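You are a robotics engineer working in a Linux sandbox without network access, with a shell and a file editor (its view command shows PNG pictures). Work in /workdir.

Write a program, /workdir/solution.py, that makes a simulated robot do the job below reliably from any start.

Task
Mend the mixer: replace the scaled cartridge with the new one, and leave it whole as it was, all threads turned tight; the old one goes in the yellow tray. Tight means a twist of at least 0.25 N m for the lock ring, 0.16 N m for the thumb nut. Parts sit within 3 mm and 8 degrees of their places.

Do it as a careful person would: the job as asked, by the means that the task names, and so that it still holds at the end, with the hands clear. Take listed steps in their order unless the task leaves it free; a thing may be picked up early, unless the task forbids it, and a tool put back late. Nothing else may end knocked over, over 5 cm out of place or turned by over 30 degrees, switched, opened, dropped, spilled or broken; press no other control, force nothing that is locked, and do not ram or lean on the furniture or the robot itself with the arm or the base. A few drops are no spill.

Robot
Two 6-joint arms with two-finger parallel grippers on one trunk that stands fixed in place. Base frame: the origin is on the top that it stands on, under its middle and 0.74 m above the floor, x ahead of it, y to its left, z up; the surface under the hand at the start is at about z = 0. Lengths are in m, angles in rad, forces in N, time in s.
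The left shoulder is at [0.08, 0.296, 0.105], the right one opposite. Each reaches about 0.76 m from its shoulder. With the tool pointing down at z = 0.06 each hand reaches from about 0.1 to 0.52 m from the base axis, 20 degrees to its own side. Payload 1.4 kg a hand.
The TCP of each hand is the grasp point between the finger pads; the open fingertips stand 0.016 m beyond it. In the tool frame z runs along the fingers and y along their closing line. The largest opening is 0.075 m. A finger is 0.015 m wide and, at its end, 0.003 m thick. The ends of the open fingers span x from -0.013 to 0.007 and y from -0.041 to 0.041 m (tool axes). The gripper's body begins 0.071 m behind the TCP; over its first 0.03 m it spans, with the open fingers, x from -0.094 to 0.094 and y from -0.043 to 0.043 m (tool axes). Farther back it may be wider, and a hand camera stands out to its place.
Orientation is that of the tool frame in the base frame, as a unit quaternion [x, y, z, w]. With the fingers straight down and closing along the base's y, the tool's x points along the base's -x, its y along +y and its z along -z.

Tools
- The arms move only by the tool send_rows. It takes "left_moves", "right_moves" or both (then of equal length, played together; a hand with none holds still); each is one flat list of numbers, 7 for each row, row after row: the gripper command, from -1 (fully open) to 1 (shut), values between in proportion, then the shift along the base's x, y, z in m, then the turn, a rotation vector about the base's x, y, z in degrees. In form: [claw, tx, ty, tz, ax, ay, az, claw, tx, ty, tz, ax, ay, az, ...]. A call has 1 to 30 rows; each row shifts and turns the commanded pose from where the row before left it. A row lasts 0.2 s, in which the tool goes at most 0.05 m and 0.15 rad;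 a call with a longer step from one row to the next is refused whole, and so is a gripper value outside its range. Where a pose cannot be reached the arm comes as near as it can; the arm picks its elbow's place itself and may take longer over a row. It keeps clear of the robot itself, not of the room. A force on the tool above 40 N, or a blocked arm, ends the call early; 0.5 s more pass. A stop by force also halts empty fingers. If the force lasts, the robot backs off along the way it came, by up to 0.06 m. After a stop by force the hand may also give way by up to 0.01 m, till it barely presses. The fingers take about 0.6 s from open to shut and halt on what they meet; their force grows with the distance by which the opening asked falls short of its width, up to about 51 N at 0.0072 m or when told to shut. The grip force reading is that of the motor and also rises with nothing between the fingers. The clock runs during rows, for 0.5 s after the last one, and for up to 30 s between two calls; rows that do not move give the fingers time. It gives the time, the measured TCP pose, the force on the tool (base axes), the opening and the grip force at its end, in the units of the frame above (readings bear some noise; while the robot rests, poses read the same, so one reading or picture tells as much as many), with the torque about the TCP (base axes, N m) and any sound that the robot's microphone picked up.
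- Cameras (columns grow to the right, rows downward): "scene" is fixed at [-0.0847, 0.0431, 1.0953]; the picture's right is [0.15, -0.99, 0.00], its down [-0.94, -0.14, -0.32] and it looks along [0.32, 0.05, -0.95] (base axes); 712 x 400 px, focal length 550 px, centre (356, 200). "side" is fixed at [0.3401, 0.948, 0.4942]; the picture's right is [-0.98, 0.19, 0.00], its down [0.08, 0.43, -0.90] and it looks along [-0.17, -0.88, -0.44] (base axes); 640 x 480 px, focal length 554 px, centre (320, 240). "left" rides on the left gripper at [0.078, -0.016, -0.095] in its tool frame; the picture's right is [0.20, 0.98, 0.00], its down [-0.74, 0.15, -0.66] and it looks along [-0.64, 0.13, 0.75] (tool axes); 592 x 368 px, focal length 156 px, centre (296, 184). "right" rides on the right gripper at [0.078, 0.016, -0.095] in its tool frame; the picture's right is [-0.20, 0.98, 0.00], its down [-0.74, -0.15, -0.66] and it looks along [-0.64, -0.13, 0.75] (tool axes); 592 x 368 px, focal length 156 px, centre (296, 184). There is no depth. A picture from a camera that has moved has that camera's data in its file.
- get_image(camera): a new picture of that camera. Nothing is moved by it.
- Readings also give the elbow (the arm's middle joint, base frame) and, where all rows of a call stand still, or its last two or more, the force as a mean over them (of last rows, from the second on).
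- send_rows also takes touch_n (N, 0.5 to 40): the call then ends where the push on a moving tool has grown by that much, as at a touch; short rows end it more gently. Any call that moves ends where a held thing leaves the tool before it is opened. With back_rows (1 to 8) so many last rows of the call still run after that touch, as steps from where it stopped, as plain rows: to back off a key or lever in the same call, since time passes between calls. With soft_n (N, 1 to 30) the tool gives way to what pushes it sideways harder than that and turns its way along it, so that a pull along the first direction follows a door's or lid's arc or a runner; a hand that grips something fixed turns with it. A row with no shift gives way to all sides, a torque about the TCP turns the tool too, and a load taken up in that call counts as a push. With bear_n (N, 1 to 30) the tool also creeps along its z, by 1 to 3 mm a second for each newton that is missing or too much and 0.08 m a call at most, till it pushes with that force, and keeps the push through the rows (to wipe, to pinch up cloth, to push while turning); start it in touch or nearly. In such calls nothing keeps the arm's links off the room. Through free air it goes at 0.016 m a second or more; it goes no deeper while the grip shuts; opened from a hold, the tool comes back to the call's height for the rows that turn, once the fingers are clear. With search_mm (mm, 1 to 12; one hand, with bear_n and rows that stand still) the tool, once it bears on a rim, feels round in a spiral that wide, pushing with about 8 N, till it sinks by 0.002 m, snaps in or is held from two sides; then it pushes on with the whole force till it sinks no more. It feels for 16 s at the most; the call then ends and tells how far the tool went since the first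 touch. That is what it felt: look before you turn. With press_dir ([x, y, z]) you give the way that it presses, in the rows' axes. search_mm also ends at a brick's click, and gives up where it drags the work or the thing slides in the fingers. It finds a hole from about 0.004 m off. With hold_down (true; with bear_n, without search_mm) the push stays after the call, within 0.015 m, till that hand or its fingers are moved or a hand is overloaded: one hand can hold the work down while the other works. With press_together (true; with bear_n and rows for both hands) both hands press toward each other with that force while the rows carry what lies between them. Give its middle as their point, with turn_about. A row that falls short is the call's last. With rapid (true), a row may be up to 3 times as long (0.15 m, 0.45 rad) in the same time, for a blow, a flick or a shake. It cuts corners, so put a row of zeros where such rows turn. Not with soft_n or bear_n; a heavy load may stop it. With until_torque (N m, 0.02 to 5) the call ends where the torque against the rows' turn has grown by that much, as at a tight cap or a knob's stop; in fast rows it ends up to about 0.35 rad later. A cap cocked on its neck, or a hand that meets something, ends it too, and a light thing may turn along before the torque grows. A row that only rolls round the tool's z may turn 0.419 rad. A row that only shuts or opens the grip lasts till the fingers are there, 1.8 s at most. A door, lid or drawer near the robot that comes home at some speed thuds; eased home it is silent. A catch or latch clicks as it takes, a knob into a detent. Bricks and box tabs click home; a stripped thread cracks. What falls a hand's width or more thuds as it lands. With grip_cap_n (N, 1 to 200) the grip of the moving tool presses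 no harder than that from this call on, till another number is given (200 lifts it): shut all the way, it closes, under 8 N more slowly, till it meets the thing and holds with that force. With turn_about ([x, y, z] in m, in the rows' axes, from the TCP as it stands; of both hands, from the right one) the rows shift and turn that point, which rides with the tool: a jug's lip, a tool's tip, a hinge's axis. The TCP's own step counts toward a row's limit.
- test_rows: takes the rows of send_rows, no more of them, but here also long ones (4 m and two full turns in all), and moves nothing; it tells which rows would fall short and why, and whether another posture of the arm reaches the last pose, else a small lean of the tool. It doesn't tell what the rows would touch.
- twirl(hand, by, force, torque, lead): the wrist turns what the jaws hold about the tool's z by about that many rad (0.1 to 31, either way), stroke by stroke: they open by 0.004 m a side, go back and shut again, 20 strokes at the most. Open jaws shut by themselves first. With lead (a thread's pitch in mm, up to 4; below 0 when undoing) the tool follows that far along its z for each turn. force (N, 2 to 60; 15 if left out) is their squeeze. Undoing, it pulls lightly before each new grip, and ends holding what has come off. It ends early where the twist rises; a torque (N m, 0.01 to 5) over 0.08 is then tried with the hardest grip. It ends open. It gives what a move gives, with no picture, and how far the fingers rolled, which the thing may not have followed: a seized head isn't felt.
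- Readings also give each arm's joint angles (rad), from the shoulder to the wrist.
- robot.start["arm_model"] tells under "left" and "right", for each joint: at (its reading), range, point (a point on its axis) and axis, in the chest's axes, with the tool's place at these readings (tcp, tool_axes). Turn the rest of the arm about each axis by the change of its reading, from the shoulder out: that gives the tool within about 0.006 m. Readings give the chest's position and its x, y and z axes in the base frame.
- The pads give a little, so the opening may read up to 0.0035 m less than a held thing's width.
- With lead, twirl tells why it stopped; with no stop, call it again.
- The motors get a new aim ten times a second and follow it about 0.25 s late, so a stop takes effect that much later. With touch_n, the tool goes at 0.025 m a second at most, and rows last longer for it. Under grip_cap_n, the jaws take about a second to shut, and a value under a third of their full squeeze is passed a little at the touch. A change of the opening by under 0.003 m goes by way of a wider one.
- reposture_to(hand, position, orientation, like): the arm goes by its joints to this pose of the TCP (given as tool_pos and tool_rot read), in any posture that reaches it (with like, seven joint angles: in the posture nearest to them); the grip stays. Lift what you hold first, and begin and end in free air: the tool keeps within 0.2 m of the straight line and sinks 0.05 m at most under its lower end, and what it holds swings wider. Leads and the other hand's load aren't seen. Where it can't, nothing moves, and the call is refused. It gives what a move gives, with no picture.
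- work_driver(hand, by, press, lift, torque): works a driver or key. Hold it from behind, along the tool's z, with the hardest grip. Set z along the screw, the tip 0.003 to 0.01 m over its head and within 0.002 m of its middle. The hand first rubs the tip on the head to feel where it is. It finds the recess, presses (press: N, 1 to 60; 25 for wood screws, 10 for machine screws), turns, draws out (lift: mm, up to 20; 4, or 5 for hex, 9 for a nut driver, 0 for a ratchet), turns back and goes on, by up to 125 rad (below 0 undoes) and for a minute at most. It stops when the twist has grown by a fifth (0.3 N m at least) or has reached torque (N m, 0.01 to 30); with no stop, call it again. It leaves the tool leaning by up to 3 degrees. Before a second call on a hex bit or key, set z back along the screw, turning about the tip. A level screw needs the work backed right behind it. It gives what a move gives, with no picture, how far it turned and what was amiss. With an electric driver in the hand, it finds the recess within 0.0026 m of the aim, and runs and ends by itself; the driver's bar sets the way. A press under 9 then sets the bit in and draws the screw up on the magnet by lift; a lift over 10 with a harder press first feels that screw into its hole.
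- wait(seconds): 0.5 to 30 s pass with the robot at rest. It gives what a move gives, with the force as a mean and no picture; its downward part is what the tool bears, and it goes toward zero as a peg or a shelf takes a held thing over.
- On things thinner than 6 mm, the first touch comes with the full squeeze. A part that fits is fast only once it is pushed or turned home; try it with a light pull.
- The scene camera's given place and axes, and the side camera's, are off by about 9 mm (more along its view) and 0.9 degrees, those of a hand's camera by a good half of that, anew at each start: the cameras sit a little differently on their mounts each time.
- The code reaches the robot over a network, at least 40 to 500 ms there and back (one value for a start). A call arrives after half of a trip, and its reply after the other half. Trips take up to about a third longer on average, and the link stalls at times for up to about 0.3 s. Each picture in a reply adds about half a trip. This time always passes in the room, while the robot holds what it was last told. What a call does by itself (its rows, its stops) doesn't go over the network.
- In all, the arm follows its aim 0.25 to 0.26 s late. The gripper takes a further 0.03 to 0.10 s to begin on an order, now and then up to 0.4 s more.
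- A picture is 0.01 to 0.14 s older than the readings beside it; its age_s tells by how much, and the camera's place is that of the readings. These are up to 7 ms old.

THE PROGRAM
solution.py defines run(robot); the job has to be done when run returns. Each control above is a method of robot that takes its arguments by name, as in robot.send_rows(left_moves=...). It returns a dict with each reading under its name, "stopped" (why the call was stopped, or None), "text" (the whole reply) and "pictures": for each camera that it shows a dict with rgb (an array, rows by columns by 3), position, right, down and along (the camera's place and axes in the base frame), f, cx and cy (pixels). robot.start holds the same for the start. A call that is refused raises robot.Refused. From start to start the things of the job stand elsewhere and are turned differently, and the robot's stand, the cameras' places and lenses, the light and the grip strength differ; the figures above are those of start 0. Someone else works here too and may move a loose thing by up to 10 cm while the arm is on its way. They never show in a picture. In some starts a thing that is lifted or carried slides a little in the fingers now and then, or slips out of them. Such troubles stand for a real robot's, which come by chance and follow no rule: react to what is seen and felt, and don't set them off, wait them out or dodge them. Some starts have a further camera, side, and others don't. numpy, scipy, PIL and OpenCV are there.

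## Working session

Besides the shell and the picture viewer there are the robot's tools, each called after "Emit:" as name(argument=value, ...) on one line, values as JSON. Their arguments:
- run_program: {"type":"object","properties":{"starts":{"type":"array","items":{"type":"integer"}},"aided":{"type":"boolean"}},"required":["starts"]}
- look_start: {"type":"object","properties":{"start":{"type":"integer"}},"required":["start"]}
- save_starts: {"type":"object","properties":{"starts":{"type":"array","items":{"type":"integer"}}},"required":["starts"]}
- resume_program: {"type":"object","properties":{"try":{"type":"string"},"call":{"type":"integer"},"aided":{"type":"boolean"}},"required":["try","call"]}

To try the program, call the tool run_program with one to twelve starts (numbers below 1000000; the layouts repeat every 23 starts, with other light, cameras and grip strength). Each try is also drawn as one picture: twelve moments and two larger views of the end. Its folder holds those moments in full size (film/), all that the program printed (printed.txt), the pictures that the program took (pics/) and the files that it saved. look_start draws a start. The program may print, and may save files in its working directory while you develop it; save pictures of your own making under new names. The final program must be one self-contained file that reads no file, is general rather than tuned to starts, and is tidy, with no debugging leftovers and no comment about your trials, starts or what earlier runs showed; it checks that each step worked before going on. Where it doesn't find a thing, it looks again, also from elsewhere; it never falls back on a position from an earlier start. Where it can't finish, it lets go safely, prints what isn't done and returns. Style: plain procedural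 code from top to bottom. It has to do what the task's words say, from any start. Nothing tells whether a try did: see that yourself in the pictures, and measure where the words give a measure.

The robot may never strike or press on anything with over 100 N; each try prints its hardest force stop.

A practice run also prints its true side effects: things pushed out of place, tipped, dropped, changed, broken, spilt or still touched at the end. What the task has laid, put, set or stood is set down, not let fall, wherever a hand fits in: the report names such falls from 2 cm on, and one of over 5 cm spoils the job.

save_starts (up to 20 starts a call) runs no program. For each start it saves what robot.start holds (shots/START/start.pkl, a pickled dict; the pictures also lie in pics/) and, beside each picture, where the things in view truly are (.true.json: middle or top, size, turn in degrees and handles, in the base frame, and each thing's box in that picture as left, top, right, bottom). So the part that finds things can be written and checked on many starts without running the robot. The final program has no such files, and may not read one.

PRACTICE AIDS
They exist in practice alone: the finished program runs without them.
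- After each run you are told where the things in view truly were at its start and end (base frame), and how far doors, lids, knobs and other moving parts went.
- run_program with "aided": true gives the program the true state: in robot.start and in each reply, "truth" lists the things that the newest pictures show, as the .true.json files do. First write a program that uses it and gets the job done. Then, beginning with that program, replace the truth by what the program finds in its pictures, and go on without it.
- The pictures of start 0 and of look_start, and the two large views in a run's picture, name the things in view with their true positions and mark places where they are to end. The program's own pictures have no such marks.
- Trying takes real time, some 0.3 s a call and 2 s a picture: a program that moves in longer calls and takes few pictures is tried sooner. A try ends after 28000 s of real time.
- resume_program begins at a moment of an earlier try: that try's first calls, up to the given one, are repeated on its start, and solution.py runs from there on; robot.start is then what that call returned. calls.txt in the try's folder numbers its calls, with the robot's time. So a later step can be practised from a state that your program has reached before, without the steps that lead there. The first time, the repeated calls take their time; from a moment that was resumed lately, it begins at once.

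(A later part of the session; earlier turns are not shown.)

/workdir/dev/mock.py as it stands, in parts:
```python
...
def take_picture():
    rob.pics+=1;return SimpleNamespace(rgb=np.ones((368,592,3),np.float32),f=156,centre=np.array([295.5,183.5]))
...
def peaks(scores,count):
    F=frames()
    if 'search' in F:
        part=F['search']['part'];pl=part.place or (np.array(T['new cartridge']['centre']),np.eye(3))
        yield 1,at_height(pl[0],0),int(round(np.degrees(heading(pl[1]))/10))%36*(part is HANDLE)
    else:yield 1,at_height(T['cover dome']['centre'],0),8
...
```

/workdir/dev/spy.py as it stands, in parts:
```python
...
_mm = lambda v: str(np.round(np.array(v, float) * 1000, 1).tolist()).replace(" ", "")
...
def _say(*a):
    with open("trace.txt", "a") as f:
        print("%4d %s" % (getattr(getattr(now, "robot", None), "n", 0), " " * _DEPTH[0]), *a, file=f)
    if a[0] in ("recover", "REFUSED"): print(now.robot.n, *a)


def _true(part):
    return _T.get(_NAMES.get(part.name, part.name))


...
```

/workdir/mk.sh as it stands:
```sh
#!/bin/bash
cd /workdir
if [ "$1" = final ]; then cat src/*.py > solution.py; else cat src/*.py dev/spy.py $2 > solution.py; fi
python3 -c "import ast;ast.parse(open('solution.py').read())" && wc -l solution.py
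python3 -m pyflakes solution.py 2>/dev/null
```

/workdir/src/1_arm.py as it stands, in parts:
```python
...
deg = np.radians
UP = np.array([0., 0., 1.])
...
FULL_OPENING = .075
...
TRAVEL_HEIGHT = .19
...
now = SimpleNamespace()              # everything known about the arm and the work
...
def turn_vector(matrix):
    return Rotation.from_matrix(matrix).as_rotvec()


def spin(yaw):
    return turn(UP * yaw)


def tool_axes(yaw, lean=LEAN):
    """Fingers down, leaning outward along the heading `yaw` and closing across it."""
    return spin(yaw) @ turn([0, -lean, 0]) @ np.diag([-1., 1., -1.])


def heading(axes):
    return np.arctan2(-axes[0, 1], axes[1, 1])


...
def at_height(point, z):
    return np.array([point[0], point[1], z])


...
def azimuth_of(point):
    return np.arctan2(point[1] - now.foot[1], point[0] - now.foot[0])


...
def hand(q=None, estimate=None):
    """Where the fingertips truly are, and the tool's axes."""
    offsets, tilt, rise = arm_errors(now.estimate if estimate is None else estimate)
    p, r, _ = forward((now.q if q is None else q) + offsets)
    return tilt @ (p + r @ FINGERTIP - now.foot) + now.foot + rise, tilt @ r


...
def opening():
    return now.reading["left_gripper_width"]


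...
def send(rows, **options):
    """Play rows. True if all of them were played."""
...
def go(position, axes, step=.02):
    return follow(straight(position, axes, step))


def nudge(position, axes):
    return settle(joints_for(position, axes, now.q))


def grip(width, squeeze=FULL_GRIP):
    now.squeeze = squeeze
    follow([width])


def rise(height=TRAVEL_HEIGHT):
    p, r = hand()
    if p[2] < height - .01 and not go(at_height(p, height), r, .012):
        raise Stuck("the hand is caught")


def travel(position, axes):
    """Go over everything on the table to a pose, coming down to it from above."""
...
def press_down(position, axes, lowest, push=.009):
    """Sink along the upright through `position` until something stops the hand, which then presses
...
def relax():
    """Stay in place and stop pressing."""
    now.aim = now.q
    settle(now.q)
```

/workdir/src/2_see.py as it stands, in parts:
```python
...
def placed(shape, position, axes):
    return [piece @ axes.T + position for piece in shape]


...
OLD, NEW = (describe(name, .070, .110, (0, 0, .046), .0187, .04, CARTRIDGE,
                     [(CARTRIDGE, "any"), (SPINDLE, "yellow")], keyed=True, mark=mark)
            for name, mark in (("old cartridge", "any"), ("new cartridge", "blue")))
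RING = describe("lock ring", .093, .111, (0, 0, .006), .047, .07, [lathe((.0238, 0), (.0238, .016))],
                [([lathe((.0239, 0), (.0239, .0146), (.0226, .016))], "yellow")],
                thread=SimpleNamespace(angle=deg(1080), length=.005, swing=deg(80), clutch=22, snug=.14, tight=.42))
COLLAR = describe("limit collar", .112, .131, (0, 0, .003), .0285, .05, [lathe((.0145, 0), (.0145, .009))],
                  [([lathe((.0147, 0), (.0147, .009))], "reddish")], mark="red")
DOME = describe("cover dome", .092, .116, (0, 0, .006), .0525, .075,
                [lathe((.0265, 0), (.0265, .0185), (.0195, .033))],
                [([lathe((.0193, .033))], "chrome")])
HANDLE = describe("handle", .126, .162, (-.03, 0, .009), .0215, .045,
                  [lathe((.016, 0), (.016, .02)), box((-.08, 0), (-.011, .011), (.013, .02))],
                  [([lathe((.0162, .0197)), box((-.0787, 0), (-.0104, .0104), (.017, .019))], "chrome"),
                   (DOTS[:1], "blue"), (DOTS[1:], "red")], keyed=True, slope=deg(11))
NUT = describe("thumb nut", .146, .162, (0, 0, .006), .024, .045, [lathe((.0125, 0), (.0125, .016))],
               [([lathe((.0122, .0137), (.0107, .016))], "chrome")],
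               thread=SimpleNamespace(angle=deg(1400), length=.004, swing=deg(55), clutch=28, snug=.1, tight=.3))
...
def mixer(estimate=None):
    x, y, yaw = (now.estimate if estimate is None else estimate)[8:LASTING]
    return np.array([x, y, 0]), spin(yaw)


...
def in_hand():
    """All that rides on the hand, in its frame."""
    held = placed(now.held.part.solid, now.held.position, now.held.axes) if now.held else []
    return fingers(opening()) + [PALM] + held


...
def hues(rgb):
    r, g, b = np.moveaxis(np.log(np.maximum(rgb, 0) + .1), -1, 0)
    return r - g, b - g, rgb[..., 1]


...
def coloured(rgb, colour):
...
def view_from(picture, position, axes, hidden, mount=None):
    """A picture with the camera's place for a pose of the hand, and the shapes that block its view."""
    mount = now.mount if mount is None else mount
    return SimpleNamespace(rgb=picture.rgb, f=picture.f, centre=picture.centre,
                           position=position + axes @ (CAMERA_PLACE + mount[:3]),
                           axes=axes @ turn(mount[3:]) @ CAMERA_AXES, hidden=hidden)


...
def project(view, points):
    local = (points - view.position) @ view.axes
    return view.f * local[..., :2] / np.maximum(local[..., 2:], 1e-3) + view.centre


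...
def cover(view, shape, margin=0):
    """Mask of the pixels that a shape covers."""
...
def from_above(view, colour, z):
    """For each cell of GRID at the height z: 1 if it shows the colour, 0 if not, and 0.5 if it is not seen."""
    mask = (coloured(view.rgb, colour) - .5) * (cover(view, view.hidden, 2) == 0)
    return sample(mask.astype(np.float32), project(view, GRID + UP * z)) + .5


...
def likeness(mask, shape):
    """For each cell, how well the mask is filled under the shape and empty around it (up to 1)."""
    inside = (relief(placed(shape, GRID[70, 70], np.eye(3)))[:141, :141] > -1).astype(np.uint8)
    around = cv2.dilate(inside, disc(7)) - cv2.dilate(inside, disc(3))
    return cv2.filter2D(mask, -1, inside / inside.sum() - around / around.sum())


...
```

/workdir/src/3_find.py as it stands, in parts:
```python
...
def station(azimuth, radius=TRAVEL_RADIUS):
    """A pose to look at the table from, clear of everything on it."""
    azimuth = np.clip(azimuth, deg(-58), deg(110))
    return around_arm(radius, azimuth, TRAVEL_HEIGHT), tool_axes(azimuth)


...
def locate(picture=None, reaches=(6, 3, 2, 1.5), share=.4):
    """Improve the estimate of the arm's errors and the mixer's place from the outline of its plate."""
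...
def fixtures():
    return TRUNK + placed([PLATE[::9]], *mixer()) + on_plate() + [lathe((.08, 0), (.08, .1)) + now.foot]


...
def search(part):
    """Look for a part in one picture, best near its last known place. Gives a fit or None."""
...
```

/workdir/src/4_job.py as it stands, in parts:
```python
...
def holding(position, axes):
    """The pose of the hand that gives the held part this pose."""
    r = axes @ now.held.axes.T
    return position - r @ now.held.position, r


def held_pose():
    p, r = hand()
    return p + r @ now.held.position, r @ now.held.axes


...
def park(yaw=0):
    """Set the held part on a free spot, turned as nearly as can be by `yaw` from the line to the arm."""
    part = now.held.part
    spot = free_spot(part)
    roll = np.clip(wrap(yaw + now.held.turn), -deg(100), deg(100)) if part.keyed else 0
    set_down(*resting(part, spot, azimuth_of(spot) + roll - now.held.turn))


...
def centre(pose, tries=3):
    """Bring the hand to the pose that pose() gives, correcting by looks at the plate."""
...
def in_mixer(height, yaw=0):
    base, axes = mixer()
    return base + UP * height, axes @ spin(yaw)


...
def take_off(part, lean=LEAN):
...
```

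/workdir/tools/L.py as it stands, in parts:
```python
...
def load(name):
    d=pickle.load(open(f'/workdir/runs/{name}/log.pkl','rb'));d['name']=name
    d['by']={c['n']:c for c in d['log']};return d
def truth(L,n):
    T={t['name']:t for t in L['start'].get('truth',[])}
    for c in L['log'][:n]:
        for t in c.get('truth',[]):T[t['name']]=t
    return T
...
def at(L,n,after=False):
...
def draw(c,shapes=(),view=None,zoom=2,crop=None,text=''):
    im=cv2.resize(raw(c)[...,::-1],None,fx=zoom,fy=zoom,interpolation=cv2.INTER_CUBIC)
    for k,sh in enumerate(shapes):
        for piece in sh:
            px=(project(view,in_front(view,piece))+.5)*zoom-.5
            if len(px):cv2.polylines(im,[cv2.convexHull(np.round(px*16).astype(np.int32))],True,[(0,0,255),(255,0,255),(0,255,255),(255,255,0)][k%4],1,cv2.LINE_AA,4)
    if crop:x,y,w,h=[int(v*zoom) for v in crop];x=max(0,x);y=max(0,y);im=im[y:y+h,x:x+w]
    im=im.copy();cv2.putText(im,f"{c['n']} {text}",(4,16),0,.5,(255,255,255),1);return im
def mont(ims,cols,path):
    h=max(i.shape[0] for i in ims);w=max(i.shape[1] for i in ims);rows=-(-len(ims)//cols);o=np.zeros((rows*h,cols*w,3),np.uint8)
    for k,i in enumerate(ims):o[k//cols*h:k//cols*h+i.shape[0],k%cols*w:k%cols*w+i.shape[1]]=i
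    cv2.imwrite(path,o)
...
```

```bash
cd /workdir && tail -25 runs/025_start9/trace.txt | cut -c1-200; echo; tail -12 runs/025_start11/trace.txt | cut -c1-200; echo; tail -42 runs/025_start12/trace.txt | cut -c1-200
```

```text
 251    locate 178 1.00 hand [-0.9,-2.4,117.3] play [2, 0, 0, -1, 0, 0] 
 253    locate 180 1.00 hand [0.3,-0.9,116.8] play [2, 0, 0, -1, -1, -2] 
 255    close_on True w 0.0189 f 58 hand [0.3,-0.8,115.5]
 259   see_tray [260.0,-82.0,0.0] true [0.263, -0.071, 0.013]
 265   press_down True z 3.3 F [-0.2, -2.2, 5.5] HELD true-est [-4.9,9.0,0.7] yaw 1 tilt 0 age 0
 269   let_go [('scaled ca', [0.264, -0.073, 0.047], -123.0, 0)]
 269  put_on new cartridge t=522
 269   pick_up new cartridge t=522
 272    search none
 274    search none
 276    search none
 278    search none
 280    search none
 282    search new cartridge n=5 share 0.22 x [431.0,552.7,-0.3] size 0.001 true-est [-416.8,-317.0,0.3] yaw -131 tilt 0 age 0
 282    choose_grip [ 0. 13.] roll -34
 284    track none
 288    search none
 290    search none
 292    search none
 294    search none
 296    search none
 298    search none
 300    search none
 302    search none
 302  end t=572 real 676 cpu 20 sag [2.5,-3.6,20.7,-26.0,-1.8,2.3] friction [2.0,12.8,10.6,8.0,9.3,8.3] est [20.8,12.9,-29.6,-66.6,24.4,6.6,-30.7,0.5,336.9,139.2,-15.4]

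 271    locate 123 1.00 hand [6.3,-2.1,182.1] play [3, 1, 1, 0, -1, 0] HELD true-est [0.2,-1.0,-2.5] yaw 6 tilt 0 age 0
 274    press_down False z 111.8 F [4.9, -4.1, 4.5] HELD true-est [0.6,-0.6,-2.8] yaw 6 tilt 0 age 0
 276    locate 133 1.00 hand [5.3,0.2,159.8] play [4, 1, 1, -1, -1, 1] HELD true-est [1.0,-0.4,-2.2] yaw 6 tilt 0 age 0
 278    locate 135 1.00 hand [4.3,-0.4,159.6] play [5, 0, 0, 0, -2, 0] HELD true-est [0.5,-0.0,-2.1] yaw 6 tilt 0 age 0
 282    press_down True z 79.6 F [5.3, -1.2, 6.8] HELD true-est [-0.2,2.0,-2.6] yaw 7 tilt 1 age 0
 282    wiggle  t=535
 287     press_down True z 72.5 F [4.3, -2.4, 7.7] HELD true-est [0.4,-0.1,-2.5] yaw 7 tilt 1 age 0
 291   let_go [('new cartr', [0.338, 0.15, 0.113], -90.0, 0)]
 291  put_on lock ring t=547
 291   pick_up lock ring t=547
 294    search lock ring n=9 share 0.30 x [291.3,884.5,7.2] size 0.003 true-est [-226.9,215.9,-7.2] yaw 0 tilt 0 age 0
 294  end t=554 real 685 cpu 42 sag [2.9,-10.1,-9.7,11.5,-6.7,-0.7] friction [7.6,17.1,13.5,15.0,6.6,3.2] est [5.8,12.8,44.9,20.2,19.7,5.4,-17.7,-1.3,324.6,152.4,12.9]

 416    close_on True w 0.0462 f 18 hand [-0.8,-0.7,104.4]
 422    locate 141 0.89 hand [-0.8,-0.5,103.6] play [1, 0, 0, 2, 1, -3] 
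 424    close_on True w 0.0471 f 18 hand [-0.2,-0.8,104.1]
 430    locate 141 0.89 hand [-0.6,-0.7,103.6] play [0, -1, 0, 3, 1, -2] 
 432    close_on True w 0.0473 f 18 hand [-0.9,-0.5,103.3]
 437    locate 181 1.00 hand [1.4,-2.1,101.6] play [2, 0, 0, -1, 0, -2] 
 439    close_on True w 0.0467 f 59 hand [1.2,0.3,101.6]
 442   screw_down Tz [0.21, 0.14, 0.14, 0.19, 0.14, 0.15, 0.12, 0.1, 0.13, 0.13, 0.13, 0.15, 0.12, 0.12, 0.12, 0.11, 0.15, 0.13, 0.12, 0.15, 0.14, 0.14, 0.11, 0.09, 0.1, 0.09, 0.13, 0.27, 0.3, 0.54, 0
 445   let_go [('lock ring', [0.34, 0.15, 0.101], -146.0, 0)]
 445  put_on limit collar t=825
 445   pick_up limit collar t=825
 448    search limit collar n=26 share 0.93 x [320.9,545.0,0.9] size 0.010 true-est [8.7,-4.1,-0.4] yaw 0 tilt 0 age 0
 448    choose_grip [40. 13.] roll -3
 450    track limit collar n=54 share 0.96 x [322.3,548.1,-2.6] size 0.015 true-est [7.3,2.5,3.1] yaw 0 tilt 0 age 0
 452    track limit collar n=55 share 0.98 x [324.7,547.5,-3.3] size 0.021 true-est [4.4,-3.0,3.8] yaw 0 tilt 0 age 0
 454    track limit collar n=56 share 0.97 x [322.6,547.7,-2.8] size 0.009 true-est [-0.9,-7.3,3.3] yaw 0 tilt 0 age 0
 454    choose_grip [40. 13.] roll -3
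 456    track limit collar n=58 share 1.00 x [323.7,545.5,-2.3] size 0.008 true-est [6.4,-2.2,2.8] yaw 0 tilt 0 age 0
 458    track limit collar n=60 share 0.98 x [323.8,546.0,-3.1] size 0.005 true-est [6.0,-2.4,3.6] yaw 0 tilt 0 age 0
 459    close_on False w 0.0000 f 45 hand [321.0,541.6,9.0]
 463    search limit collar n=26 share 0.93 x [322.3,549.0,-2.3] size 0.013 true-est [6.3,-3.1,2.8] yaw 0 tilt 0 age 0
 463    choose_grip [40. 13.] roll -3
 465    track limit collar n=57 share 0.98 x [321.8,551.1,-4.0] size 0.026 true-est [6.8,2.3,4.5] yaw 0 tilt 0 age 0
 467    track limit collar n=56 share 0.97 x [320.9,551.7,-3.4] size 0.021 true-est [5.8,-5.7,3.9] yaw 0 tilt 0 age 0
 469    track limit collar n=57 share 0.98 x [321.1,551.6,-3.9] size 0.020 true-est [-2.0,-7.7,4.4] yaw 0 tilt 0 age 0
 469    choose_grip [40. 13.] roll -4
 471    track limit collar n=59 share 0.98 x [321.5,551.3,-3.8] size 0.018 true-est [5.5,-5.1,4.3] yaw 0 tilt 0 age 0
 473    track limit collar n=62 share 0.98 x [322.0,552.0,-4.5] size 0.016 true-est [4.7,-5.2,5.0] yaw 0 tilt 0 age 0
 474    close_on True w 0.0278 f 59 hand [318.8,549.6,4.4]
 475   lower_into_place limit collar t=877
 477    locate 148 1.00 hand [4.4,-1.3,196.0] play [-3, 0, 0, 0, 0, 0] HELD true-est [-2.4,-1.2,2.5] yaw 0 tilt 0 age 0
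 479    locate 145 1.00 hand [4.2,-0.7,189.0] play [0, 1, 1, -1, 0, -1] HELD true-est [-1.5,-1.2,2.4] yaw 0 tilt 1 age 0
 481    press_down True z 179.4 F [5.4, -2.5, 3.9] HELD true-est [-1.7,-1.4,2.1] yaw 0 tilt 1 age 0
 484    press_down True z 189.9 F [6.4, -4.4, 4.4] HELD true-est [-2.0,-2.2,2.6] yaw 0 tilt 1 age 0
 487    press_down True z 203.4 F [4.6, -3.3, 3.6] HELD true-est [-1.7,-1.3,2.1] yaw 0 tilt 2 age 0
 490    press_down True z 215.1 F [4.7, -3.8, 4.4] HELD true-est [-2.1,-2.1,2.4] yaw 0 tilt 2 age 0
 493    press_down True z 236.6 F [5.3, -1.2, 5.8] HELD true-est [-2.3,0.9,1.9] yaw 0 tilt 7 age 0
 496    press_down True z 259.8 F [4.4, -3.7, 6.9] HELD true-est [-3.2,-1.1,2.8] yaw 0 tilt 11 age 0
 499    press_down True z 287.1 F [3.5, -2.0, 6.2] HELD true-est [-3.6,-1.5,2.6] yaw 0 tilt 17 age 0
 502    press_down True z 318.7 F [4.8, -2.1, 6.3] HELD true-est [-3.8,-0.5,2.2] yaw 0 tilt 23 age 0
 505    press_down True z 348.3 F [3.4, -2.3, 6.6] HELD true-est [-4.0,-0.9,1.8] yaw 0 tilt 29 age 0
 507  end t=923 real 1128 cpu 28 sag [-14.8,-15.3,39.6,-41.4,-5.6,-14.4] friction [4.6,21.3,2.0,11.7,8.5,12.7] est [14.0,7.2,16.6,-0.2,0.5,-3.6,-21.3,-2.5,331.2,150.9,0.1]
```

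```bash
cd /workdir && cat > v/a.py <<'E'
exec(open('tools/L.py').read())
ims=[]
L=load('025_start9')
print({t['name']:t.get('centre') for t in L['start']['truth']})
for n in (272,274,276,278,280,282):
    c=L['by'][n]; ims.append(draw(c,zoom=1))
L=load('025_start11')
print([ (c['n'],t['centre']) for c in L['log'] for t in c.get('truth',[]) if t['name']=='lock ring'][-200::12])
ims.append(draw(L['by'][294],zoom=1))
ims.append(cv2.imread('shots/9/pics/000_scene.png')[:368,:592])
mont(ims,3,'v/a.png')
E
python3 v/a.py; ls shots/9/pics; grep -n "let_go\|free_spot" runs/025_start11/trace.txt
```

```text
{'new cartridge': [0.15, 0.11, 0.043], 'mixer handle': [0.308, 0.15, 0.136], 'cover dome': [0.34, 0.15, 0.109], 'thumb nut': [0.34, 0.15, 0.154], 'yellow tray': None, 'leaflet': [0.506, 0.518, 0.133], 'scrap tray': [0.263, -0.071, 0.013]}
[(158, [0.34, 0.15, 0.101]), (180, [0.34, 0.15, 0.101]), (192, [0.34, 0.15, 0.103]), (204, [0.34, 0.15, 0.105]), (216, [0.34, 0.15, 0.105]), (228, [0.075, 0.658, 0.008])]
000_left.json
000_left.png
000_left.true.json
000_right.json
000_right.png
000_right.true.json
000_scene.json
000_scene.png
000_scene.true.json
000_side.json
000_side.png
000_side.true.json
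49: 105   free_spot [232.0,545.7,0.0]
51: 113   let_go [('thumb nut', [0.249, 0.545, 0.008], 27.0, 0)]
59: 128   free_spot [-12.1,611.8,0.0]
61: 135   let_go [('mixer han', [0.01, 0.579, 0.007], 12.0, 11)]
69: 148   free_spot [113.3,574.9,0.0]
71: 155   let_go [('cover dom', [0.131, 0.574, 0.017], 18.0, 0)]
78: 168   free_spot [200.6,631.4,0.0]
80: 175   let_go [('limit col', [0.218, 0.63, 0.005], 6.0, 0)]
101: 222   free_spot [53.6,659.9,0.0]
103: 229   let_go [('lock ring', [0.075, 0.658, 0.008], -19.0, 0)]
113: 252   let_go [('scaled ca', [0.226, -0.083, 0.047], -130.0, 0)]
135: 291   let_go [('new cartr', [0.338, 0.15, 0.113], -90.0, 0)]
```

View /workdir/v/a.png

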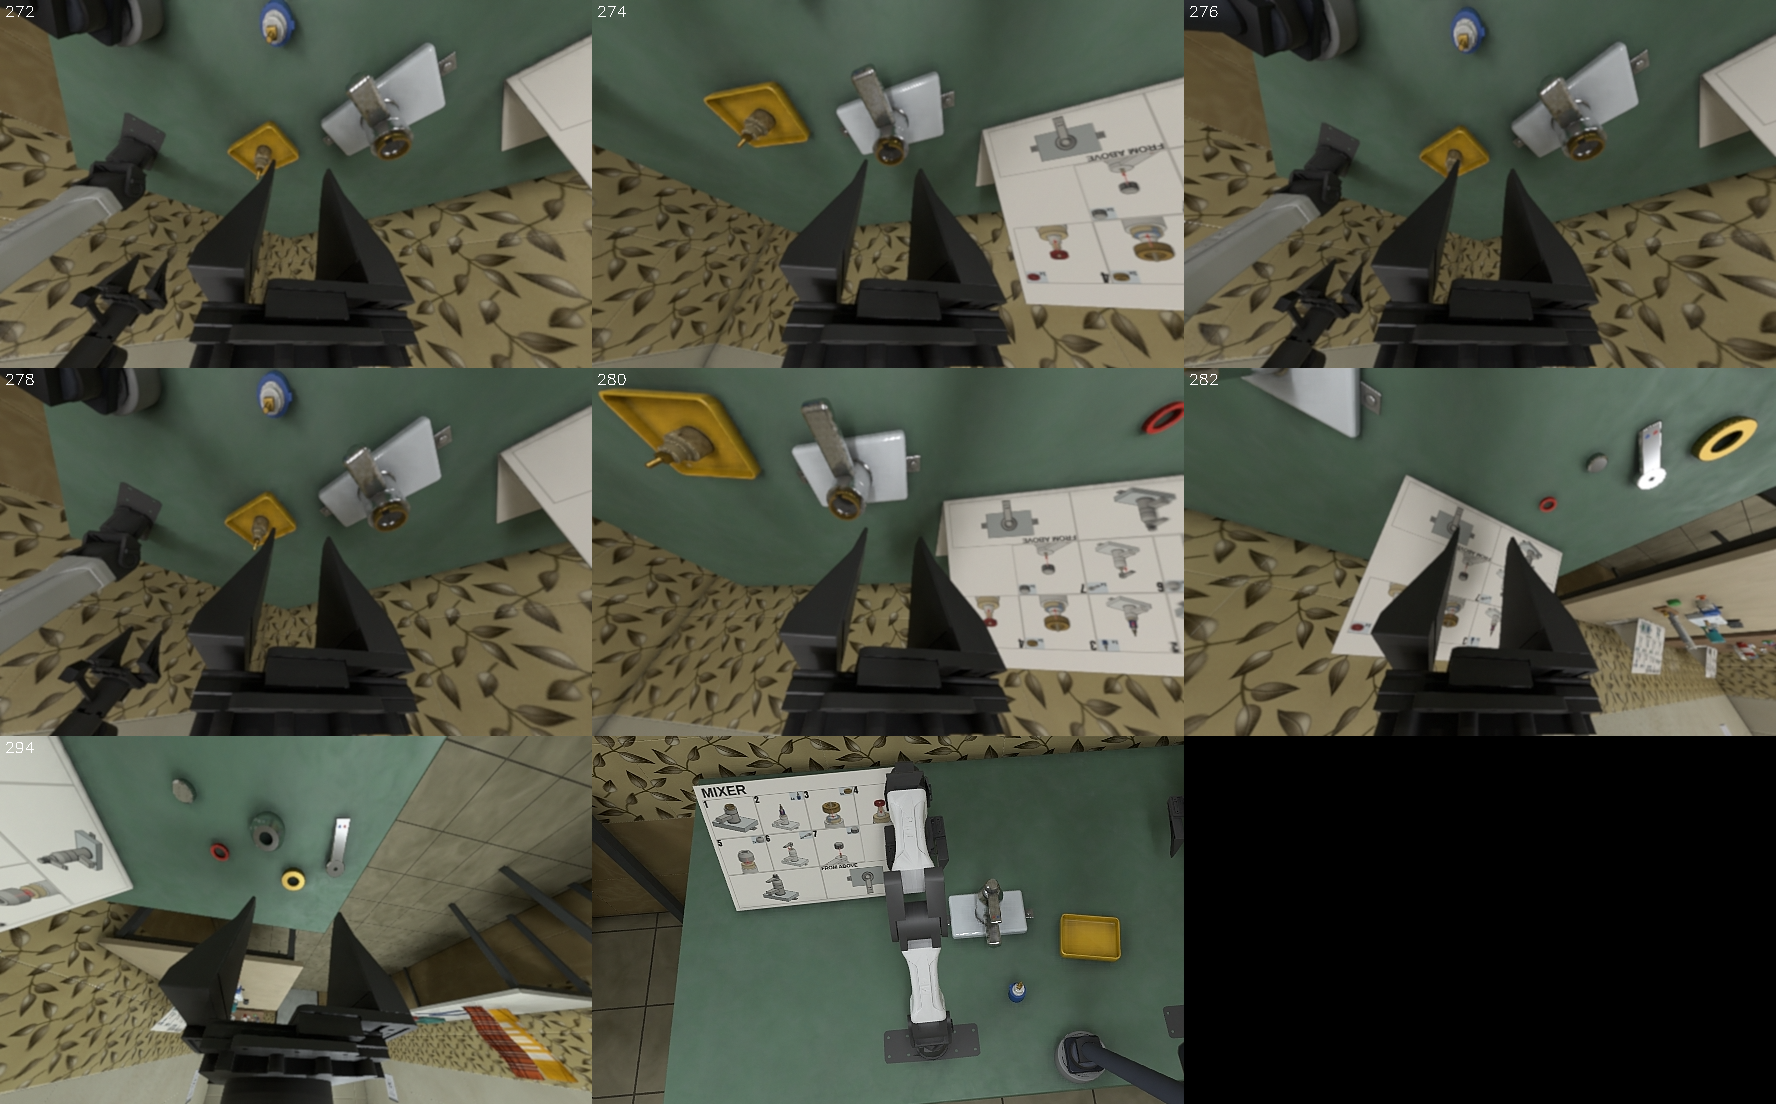

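```bash
cd /workdir && cat > v/a.py <<'E'
exec(open('tools/L.py').read())
for name,n,part in (('025_start9',272,NEW),('025_start9',278,NEW),('025_start11',294,RING)):
    L=load(name); picture=at(L,n)
    shape=part.faces[0][0][:1 if part is NEW else 9]
    view = view_from(picture, *hand(), placed(in_hand(), *hand()) + fixtures())
    mask = from_above(view, part.mark, np.vstack(shape)[:, 2].mean())
    sc=likeness(mask,shape)
    print(name,part.place, [(round(float(s),2),p) for s,p,_ in peaks([sc],4)])
    t=truth(L,n)[{'lock ring':'lock ring','new cartridge':'new cartridge'}[part.name]]['centre']
    print(t, project(view,np.array(t)), cover(view,view.hidden,2)[tuple(project(view,np.array(t))[::-1].astype(int))])
    px=project(view,np.array(t)).astype(int)
    print(np.round(np.array(hues(view.rgb[px[1]-10:px[1]+11:2,px[0]]))[:2],2))
    cv2.imwrite(f'v/m{n}.png',np.hstack([cv2.resize((mask*255).astype(np.uint8),(592,368)),cover(view,view.hidden,2)*100+coloured(view.rgb,part.mark).astype(np.uint8)*150]))
cv2.imwrite('v/a.png',np.vstack([cv2.imread(f'v/m{n}.png') for n in (272,278,294)]))
E
python3 v/a.py
```

```text
025_start9 None [(0.31, array([ 0.412, -0.012,  0.   ])), (0.31, array([0.264, 0.138, 0.   ])), (0.3, array([ 0.296, -0.092,  0.   ])), (0.28, array([ 0.306, -0.112,  0.   ]))]
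[0.15, 0.11, 0.043] [282.3772  24.1352] 0
[[0.14 0.18 0.19 0.2  0.2  0.2  0.19 0.2  0.2  0.21 0.2 ]
 [0.32 0.19 0.15 0.14 0.14 0.13 0.13 0.14 0.14 0.13 0.14]]
025_start9 None [(0.31, array([0.264, 0.138, 0.   ])), (0.31, array([ 0.406, -0.002,  0.   ])), (0.29, array([ 0.294, -0.082,  0.   ])), (0.28, array([ 0.304, -0.102,  0.   ]))]
[0.15, 0.11, 0.043] [280.3211  27.5949] 0
[[0.03 0.13 0.18 0.21 0.21 0.19 0.19 0.2  0.21 0.21 0.2 ]
 [0.52 0.34 0.2  0.17 0.15 0.13 0.13 0.14 0.14 0.13 0.13]]
025_start11 (array([0.0594, 0.6588, 0.0071]), array([[1., 0., 0.],
       [0., 1., 0.],
       [0., 0., 1.]])) [(0.58, array([0.29 , 0.888, 0.   ])), (0.48, array([0.058, 0.662, 0.   ])), (0.35, array([0.348, 0.894, 0.   ])), (0.31, array([0.396, 0.9  , 0.   ]))]
[0.075, 0.658, 0.008] [285.1887 138.1133] 0
[[-0.    0.01  0.02  0.08  0.32  0.36  0.37  0.38  0.37  0.37  0.37]
 [ 0.01  0.03 -0.01 -0.26 -0.85 -0.38 -0.43 -0.46 -0.44 -0.43 -0.43]]
```

View /workdir/v/a.png

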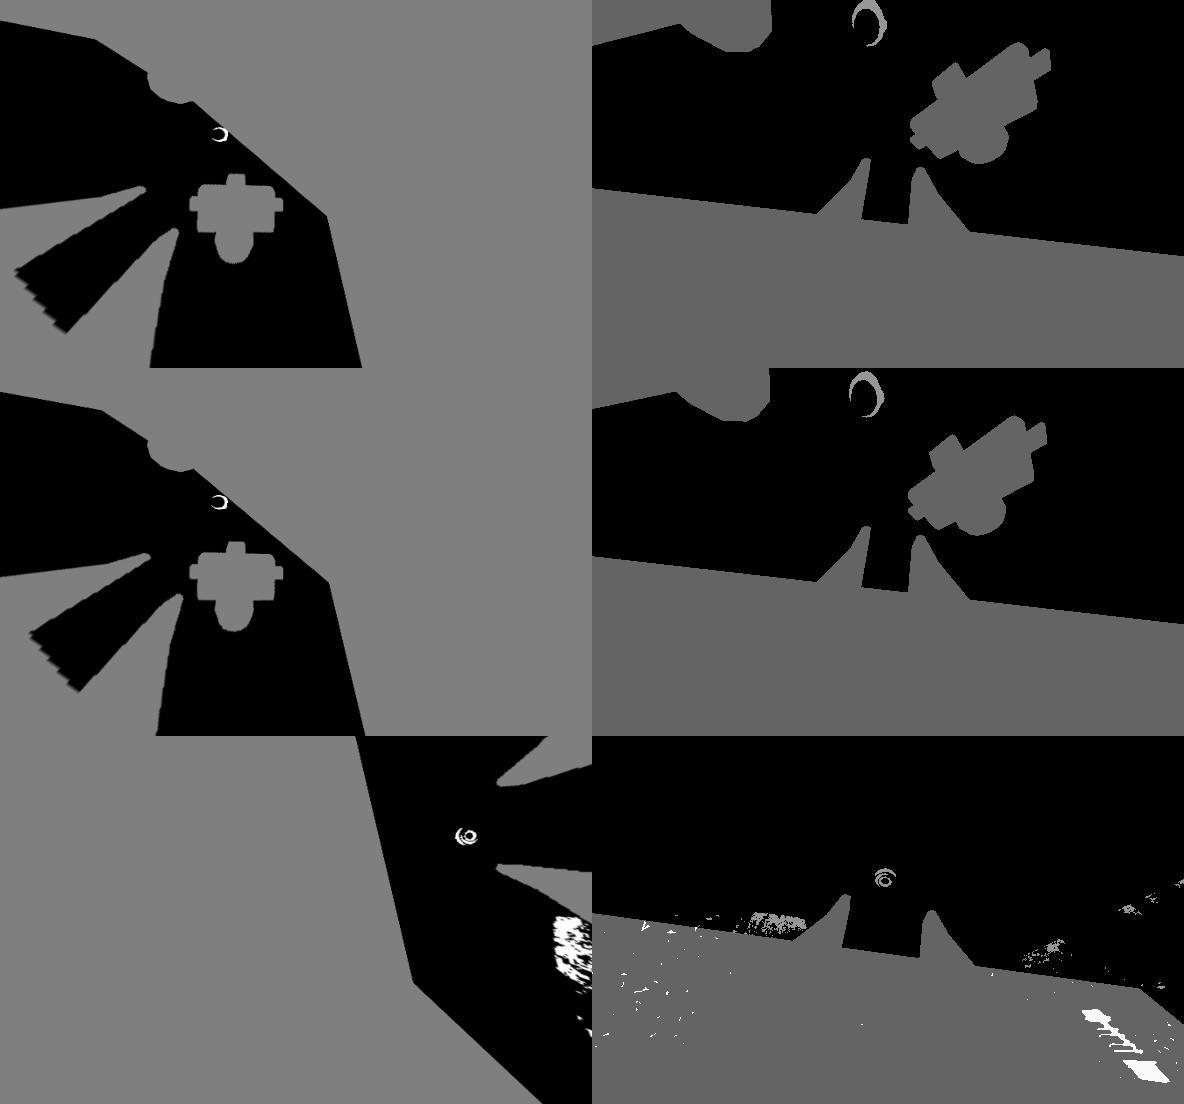

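```bash
cd /workdir
cat > dev/x2.py <<'E'

def _shots(part, centre):
    grip(FULL_OPENING); rise()
    az = azimuth_of(centre)
    for pose in (station(az + .3), station(az - .2, .2), (at_height(centre, .09), tool_axes(az - .9)), (at_height(centre, .09), tool_axes(az + .9))):
        (go if pose[0][2] < .1 and hand()[0][2] < .12 else travel)(*pose); take_picture()
    t = _true(part); _say("POSE", part.name, t["centre"], t["yaw"], t["tilt"])
    print(part.name, "tilt", t["tilt"], end="; ")


def _tumble(part, centre, yaw, height, width, a, b):
    """centre: middle of the part; returns the new middle"""
    gap = min(width + .02, .075)
    grip(gap)
    r0, r1 = tool_axes(yaw, a), tool_axes(yaw, b)
    tip = centre + r0[:, 2] * .004; tip[2] = max(tip[2], base[0] + .0075)
    travel(tip + UP * .05, tool_axes(yaw, 0)); go(tip + UP * .03, r0); go(tip, r0, .006); nudge(tip, r0); take_picture()
    grip(0); p, r = hand(); _say("gripped", opening(), _mm(p - tip), np.degrees(turn_vector(r @ r0.T)).round(1))
    off = r.T @ (centre - p)
    go(p + UP * .022, r, .006)
    new = at_height(centre, base[0] + height)
    go(new + UP * .012 - r1 @ off, r1)
    press_down(new - r1 @ off, r1, (new - r1 @ off)[2] - .012, .006); relax(); take_picture()
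    p, r = hand(); t = _true(part); _say("put", opening(), _mm(p + r @ off - new), np.degrees(turn_vector(r @ r1.T)).round(1), t["tilt"])
    grip(gap); go(p + UP * .05, r, .008)
    return at_height(p + r @ off, new[2])

base = [0]

def mend():
    rng = np.random.default_rng(int(1e4 * now.estimate[8]))
    for part in (NUT, HANDLE, DOME, COLLAR, RING, OLD):
      try:
        take_off(part)
        yaw = 0 if part.keyed else azimuth_of(mixer()[0]) - heading(mixer()[1])
        rest = part.seat + (part.thread.length if part.thread else 0)
        for k in range(3):
            a = rng.uniform(0, 6.28); shift = np.array([np.cos(a), np.sin(a), 0]) * (.0025, .0035, .0045)[k]
            def pose(h):
                p, r = holding(*in_mixer(h, yaw)); return p + shift, r
            centre(lambda: pose(TRAVEL_HEIGHT - part.grip[2] - .012), 2)
            if not press_down(*pose(part.entry), pose(part.entry + .008)[0][2]):
                go(*pose(part.entry), .005); centre(lambda: pose(part.entry))
                press_down(*pose(rest), pose(rest - .012)[0][2])
            z0 = held_pose()[0][2] - rest; t0 = now.reading["t"]
            send([[now.claw] + [0] * 6] * 3, bear_n=8, search_mm=6, press_dir=[0, 0, -1])
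            text = [l for l in now.reading["text"].split("\n") if l and not l.startswith(("t:", "left_", "right_", "chest", "left j", "right j"))]
            relax(); locate()
            _say("SEARCH", part.name, _mm(shift), "dz before %.1f after %.1f dt %.0f" % (1000 * z0, 1000 * (held_pose()[0][2] - rest), now.reading["t"] - t0), _mm(held_pose()[0] - mixer()[0]), _true(part)["centre"], _true(part)["tilt"], text)
            p, r = hand(); go(p + UP * .02, r, .004); rise()
        park(deg(90) if part is HANDLE else 0)
        position, axes = part.place
        if part is HANDLE:
            _shots(part, position)
            grip(.045); r = spin(heading(axes)) @ tool_axes(0, 0); tip = position + axes @ [-.072, 0, .0165]; tip[2] = position[2] - .003 + .003
            travel(tip + UP * .03, r); go(tip, r, .006); nudge(tip, r); take_picture(); grip(0, 5); _say("pinch", opening(), now.reading["left_gripper_force"])
            pivot = position + spin(heading(axes)) @ [.012, 0, 0]
            for a in deg(np.arange(10, 181, 10)):
                go(pivot + spin(heading(axes)) @ [-.086 * np.cos(a), 0, .086 * np.sin(a) + .001], r, .01); take_picture()
                t = _true(part); _say("flip", round(np.degrees(a)), opening(), t["centre"], t["yaw"], t["tilt"], now.reading["left_ft_force"])
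            relax(); grip(.045); _shots(part, pivot)
            part.place = pivot + spin(heading(axes)) @ [.016, 0, 0], spin(heading(axes) + np.pi)
            continue
        pts = np.vstack(part.solid[:1]); radius, h = pts[:, 0].max(), pts[:, 2].max()
        base[0] = position[2]; c = position + UP * h / 2; yaw = azimuth_of(c) + deg(90) * rng.choice([-1, 1])
        _shots(part, c)
        steps = [(radius, -42, 42), (h / 2, -42, 42)] if part is not OLD else [(radius, -42, 42), (h / 2, 42, -42), (radius, -42, 42)]
        for height, a, b in steps:
            c = _tumble(part, c, yaw, height, 2 * radius, deg(a), deg(b)); _shots(part, c)
        part.place = at_height(c, 0), np.eye(3)
      except Dropped as e:
        print(e); _shots(part, part.place[0])
E
./mk.sh dev dev/x2.py; cat dev/mock.py | head -60
```

```text
1440 solution.py
import sys,glob,pickle,traceback,json
for f in sorted(glob.glob('/workdir/src/*.py')):exec(open(f).read())
S=int(sys.argv[1]);start=pickle.load(open(f'/workdir/shots/{S}/start.pkl','rb'));T={}
for f in glob.glob(f'/workdir/shots/{S}/**/*.true.json',recursive=True):
    d=json.load(open(f))
    for t in (d if isinstance(d,list) else d.get('things',d.get('truth',[]))): T[t['name']]=t
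def frames():
    f=sys._getframe();o={}
    while f:o.setdefault(f.f_code.co_name,f.f_locals);f=f.f_back
    return o
class R:
    class Refused(Exception):pass
    def __init__(s):s.start=start;s.aim=None;s.t=0;s.w=.075;s.n=0;s.trace=[];s.pics=0
    def reply(s,q):
        p,r,_=forward(q);F=frames();tz=0
        if 'screw_down' in F:
            L=F['screw_down'];tz=.6 if 'height' in L and L['turned']>L['thread'].angle else .1
        s.n+=1
        return {'t':s.t,'left_tool_pos':p,'left_tool_rot':Rotation.from_matrix(r).as_quat(),'left_joint angles':np.insert(q,2,0),'left_gripper_width':s.w,'left_gripper_force':0,'left_ft_torque':[0,0,tz],'left_ft_force':[0,0,0],'text':'','stopped':None}
    def reposture_to(s,hand,position,orientation,like=None):
        if hand=='left':s.aim=inverse(np.array(position),Rotation.from_quat(orientation).as_matrix(),now.q)
        d=s.aim-now.q if hand=='left' else 0
        return s.reply(now.q+np.sign(d)*np.maximum(np.abs(d)-now.friction,0))
    def send_rows(s,left_moves,grip_cap_n,**k):
        if s.aim is None:s.aim=now.q
        p,r,_=forward(s.aim);q=now.q;F=frames();rows=np.reshape(left_moves,(-1,7));assert len(rows)<=30
        for row in rows:
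            assert np.linalg.norm(row[1:4])<=.05 and np.linalg.norm(deg(row[4:]))<=.15
            p=p+row[1:4];r=turn(deg(row[4:]))@r;s.aim=inverse(p,r,s.aim);s.t+=.2
            if np.linalg.norm(forward(s.aim)[0]-p)>1e-3 or (s.aim<now.limits[0]).any() or (s.aim>now.limits[1]).any():print('UNREACH',[k for k in F][1:7],s.aim.round(2))
            d=s.aim-q;q=q+np.sign(d)*np.maximum(np.abs(d)-now.friction,0);s.trace.append(hand(q)[0])
            w=(1-row[0])/2*.075;s.w=w if w>.001 else F['close_on']['part'].width if 'close_on' in F else s.w
        s.t+=.7
        if now.held:
            part=now.held.part;hp,hr=hand(q);z=(hp+hr@now.held.position)[2]
            floor=0 if apart(hp,mixer()[0])>.05 else part.seat+(part.thread.length if part.thread else 0)
            if z<floor and 'press_down' in F:q=joints_for(hp+UP*(floor-z),hr,q)
        if 'comes_off' in F and F['unscrew']['turned']<F['unscrew']['thread'].angle:q=now.q
        return s.reply(q)
def take_picture():
    rob.pics+=1;return SimpleNamespace(rgb=np.ones((368,592,3),np.float32),f=156,centre=np.array([295.5,183.5]))
def fit_outline(scene,start,cov,reaches):
    scene(start);return SimpleNamespace(x=np.array(start),covariance=cov,count=99,share=.9)
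_pk=peaks
def peaks(scores,count):
    F=frames()
    if 'search' in F:
        part=F['search']['part'];pl=part.place or (np.array(T['new cartridge']['centre']),np.eye(3))
        yield 1,at_height(pl[0],0),int(round(np.degrees(heading(pl[1]))/10))%36*(part is HANDLE)
    else:yield 1,at_height(T['cover dome']['centre'],0),8
def see_tray():take_picture();return at_height(T['scrap tray']['centre'],0)
_b=bearing;first=[1]
def bearing(s,m):
    _b(s,m);p=len(m)==8
    if not p:return 0,1
    return (deg(T['new cartridge']['yaw']+90) if not hasattr(NEW,'y') else NEW.y),1
_sd=set_down
def set_down(p,a,*m):
    part=now.held.part;_sd(p,a,*m);part.y=heading(a);print('  down',part.name,p.round(2),part.place[0].round(3),round(np.degrees(heading(a))),end=';')
_cg=choose_grip
```

Emit:
run_program(starts=[0,1,3,8,12,13], aided=true)

```text
start 0: the program ran to its end; ended at 1840 s after 1124 calls; force stops 0; side effects: none; picture: runs/027_start0/film.png
truly, at the start (base frame, m): new cartridge middle [0.136, 0.072, 0.043], turned 43.0 degrees; mixer handle middle [0.208, 0.2, 0.136], turned -90.0 degrees; cover dome middle [0.24, 0.2, 0.109], turned -90.0 degrees; thumb nut middle [0.24, 0.2, 0.154], turned -90.0 degrees; yellow tray top [0.35, 0.03, 0.004], turned -160.0 degrees; leaflet middle [0.476, 0.382, 0.133], turned -74.0 degrees; scrap tray middle [0.35, 0.03, 0.013], turned -160.0 degrees
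truly, at the end (base frame, m): new cartridge middle [0.136, 0.072, 0.043], turned 43.0 degrees; limit collar middle [0.201, 0.631, 0.005], turned 126.0 degrees; mixer handle middle [-0.142, 0.601, 0.007], turned 102.0 degrees; lock ring middle [0.345, 0.516, 0.008], turned 156.0 degrees; cover dome middle [-0.012, 0.724, 0.025], turned 40.0 degrees; thumb nut middle [0.235, 0.547, 0.008], turned 99.0 degrees; scaled cartridge middle [0.167, 0.536, 0.043], turned -21.0 degrees; yellow tray top [0.35, 0.03, 0.004], turned -160.0 degrees; leaflet middle [0.528, 0.384, 0.133], turned -82.0 degrees
thumb nut tilt 0; thumb nut tilt 87; thumb nut tilt 180; handle tilt 11; handle tilt 11; cover dome tilt 0; cover dome tilt 180; cover dome tilt 180; limit collar tilt 0; limit collar tilt 90; limit collar tilt 180; lock ring tilt 0; lock ring tilt 180; lock ring tilt 180; old cartridge tilt 0; old cartridge tilt 0; old cartridge tilt 90; old cartridge tilt 0; The mixer is mended.

start 1: the program ran to its end; ended at 2012 s after 1131 calls; force stops 0; side effects: none; picture: runs/027_start1/film.png
truly, at the start (base frame, m): new cartridge middle [0.16, 0.007, 0.043], turned -179.0 degrees; mixer handle middle [0.308, 0.15, 0.136], turned -90.0 degrees; cover dome middle [0.34, 0.15, 0.109], turned -90.0 degrees; thumb nut middle [0.34, 0.15, 0.154], turned -90.0 degrees; yellow tray top [0.227, -0.153, 0.004], turned -1.0 degrees; scrap tray middle [0.227, -0.153, 0.013], turned -1.0 degrees; leaflet middle [0.63, 0.463, 0.133], turned -89.0 degrees
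truly, at the end (base frame, m): new cartridge middle [0.16, 0.007, 0.043], turned -179.0 degrees; limit collar middle [0.161, 0.637, 0.005], turned -2.0 degrees; mixer handle middle [0.04, 0.61, 0.007], turned 93.0 degrees; lock ring middle [0.112, 0.524, 0.008], turned -33.0 degrees; cover dome middle [0.281, 0.577, 0.017], turned 109.0 degrees; thumb nut middle [0.112, 0.524, 0.019], turned 176.0 degrees; scaled cartridge middle [0.373, 0.408, 0.016], turned 23.0 degrees; yellow tray top [0.227, -0.153, 0.004], turned -1.0 degrees; scrap tray middle [0.227, -0.153, 0.013], turned -1.0 degrees
thumb nut tilt 0; thumb nut tilt 87; thumb nut tilt 180; handle tilt 11; handle tilt 11; cover dome tilt 0; cover dome tilt 180; cover dome tilt 180; limit collar tilt 0; limit collar tilt 0; limit collar tilt 0; lock ring tilt 0; lock ring tilt 0; lock ring tilt 0; old cartridge tilt 0; old cartridge tilt 90; old cartridge tilt 0; old cartridge tilt 90; The mixer is mended.

start 3: the program ran to its end; ended at 2018 s after 1139 calls; force stops 0; side effects: mt lever on the floor; picture: runs/027_start3/film.png
truly, at the start (base frame, m): new cartridge middle [0.159, 0.041, 0.043], turned 97.0 degrees; mixer handle middle [0.258, 0.15, 0.136], turned -90.0 degrees; cover dome middle [0.29, 0.15, 0.109], turned -90.0 degrees; thumb nut middle [0.29, 0.15, 0.154], turned -90.0 degrees; yellow tray top [0.172, -0.124, 0.004], turned -125.0 degrees; leaflet middle [0.463, 0.473, 0.133], turned -89.0 degrees; scrap tray middle [0.172, -0.124, 0.013], turned -125.0 degrees
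truly, at the end (base frame, m): new cartridge middle [0.159, 0.041, 0.043], turned 97.0 degrees; limit collar middle [0.171, 0.622, 0.005], turned 165.0 degrees; mixer handle middle [-0.18, 0.634, -0.73], turned 101.0 degrees; lock ring middle [0.295, 0.573, 0.008], turned 134.0 degrees; cover dome middle [-0.011, 0.58, 0.017], turned 143.0 degrees; thumb nut middle [0.233, 0.545, 0.008], turned 100.0 degrees; scaled cartridge middle [0.171, 0.526, 0.017], turned 72.0 degrees; yellow tray top [0.172, -0.124, 0.004], turned -125.0 degrees; scrap tray middle [0.172, -0.124, 0.013], turned -125.0 degrees; leaflet middle [0.571, 0.462, 0.133], turned -90.0 degrees
thumb nut tilt 0; thumb nut tilt 87; thumb nut tilt 180; handle tilt 11; handle tilt 180; cover dome tilt 0; cover dome tilt 180; cover dome tilt 180; limit collar tilt 0; limit collar tilt 90; limit collar tilt 180; lock ring tilt 0; lock ring tilt 180; lock ring tilt 180; old cartridge tilt 0; old cartridge tilt 90; old cartridge tilt 0; old cartridge tilt 90; The mixer is mended.

start 8: the program ran to its end; ended at 2376 s after 1140 calls; force stops 0; side effects: none; picture: runs/027_start8/film.png
truly, at the start (base frame, m): new cartridge middle [0.303, -0.066, 0.043], turned 37.0 degrees; mixer handle middle [0.308, 0.2, 0.136], turned -90.0 degrees; cover dome middle [0.34, 0.2, 0.109], turned -90.0 degrees; thumb nut middle [0.34, 0.2, 0.154], turned -90.0 degrees; yellow tray top [0.226, 0.095, 0.004], turned 6.0 degrees; scrap tray middle [0.226, 0.095, 0.013], turned 6.0 degrees; leaflet middle [0.559, 0.448, 0.133], turned -92.0 degrees
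truly, at the end (base frame, m): 
thumb nut tilt 0; thumb nut tilt 87; thumb nut tilt 180; handle tilt 11; handle tilt 179; cover dome tilt 0; cover dome tilt 0; cover dome tilt 0; limit collar tilt 0; limit collar tilt 90; limit collar tilt 180; lock ring tilt 0; lock ring tilt 0; lock ring tilt 0; old cartridge tilt 0; old cartridge tilt 0; old cartridge tilt 0; old cartridge tilt 0; The mixer is mended.

start 12: the program ran to its end; ended at 1874 s after 1145 calls; force stops 0; side effects: none; picture: runs/027_start12/film.png
truly, at the start (base frame, m): new cartridge middle [0.245, -0.127, 0.043], turned 129.0 degrees; mixer handle middle [0.308, 0.15, 0.136], turned -90.0 degrees; cover dome middle [0.34, 0.15, 0.109], turned -90.0 degrees; thumb nut middle [0.34, 0.15, 0.154], turned -90.0 degrees; yellow tray top [0.387, -0.093, 0.004], turned -106.0 degrees; leaflet middle [0.57, 0.364, 0.133], turned -94.0 degrees; scrap tray middle [0.387, -0.093, 0.013], turned -106.0 degrees
truly, at the end (base frame, m): new cartridge middle [0.245, -0.127, 0.043], turned 129.0 degrees; limit collar middle [0.337, 0.549, 0.005], turned 126.0 degrees; mixer handle middle [0.078, 0.663, 0.007], turned 66.0 degrees; lock ring middle [0.381, 0.477, 0.008], turned 135.0 degrees; cover dome middle [0.106, 0.568, 0.017], turned 159.0 degrees; thumb nut middle [0.238, 0.539, 0.008], turned 98.0 degrees; scaled cartridge middle [0.225, 0.613, 0.017], turned -122.0 degrees; yellow tray top [0.387, -0.093, 0.004], turned -106.0 degrees; leaflet middle [0.596, 0.361, 0.133], turned -91.0 degrees
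thumb nut tilt 0; thumb nut tilt 87; thumb nut tilt 180; handle tilt 11; handle tilt 11; cover dome tilt 0; cover dome tilt 180; cover dome tilt 180; limit collar tilt 0; limit collar tilt 90; limit collar tilt 180; lock ring tilt 0; lock ring tilt 180; lock ring tilt 180; old cartridge tilt 0; old cartridge tilt 90; old cartridge tilt 0; old cartridge tilt 90; The mixer is mended.

start 13: the program ran to its end; ended at 2158 s after 1130 calls; force stops 0; side effects: mt lever on the floor; picture: runs/027_start13/film.png
truly, at the start (base frame, m): new cartridge middle [0.224, 0.08, 0.043], turned -60.0 degrees; mixer handle middle [0.308, 0.15, 0.136], turned -90.0 degrees; cover dome middle [0.34, 0.15, 0.109], turned -90.0 degrees; thumb nut middle [0.34, 0.15, 0.154], turned -90.0 degrees; yellow tray top [0.233, -0.097, 0.004], turned -88.0 degrees; scrap tray middle [0.233, -0.097, 0.013], turned -88.0 degrees; leaflet middle [0.495, 0.545, 0.133], turned -92.0 degrees
truly, at the end (base frame, m): 
thumb nut tilt 0; thumb nut tilt 87; thumb nut tilt 180; handle tilt 11; handle tilt 90; cover dome tilt 0; cover dome tilt 180; cover dome tilt 180; limit collar tilt 0; limit collar tilt 90; limit collar tilt 180; lock ring tilt 0; lock ring tilt 180; lock ring tilt 180; old cartridge tilt 2; old cartridge tilt 90; old cartridge tilt 7; old cartridge tilt 90; The mixer is mended.
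```

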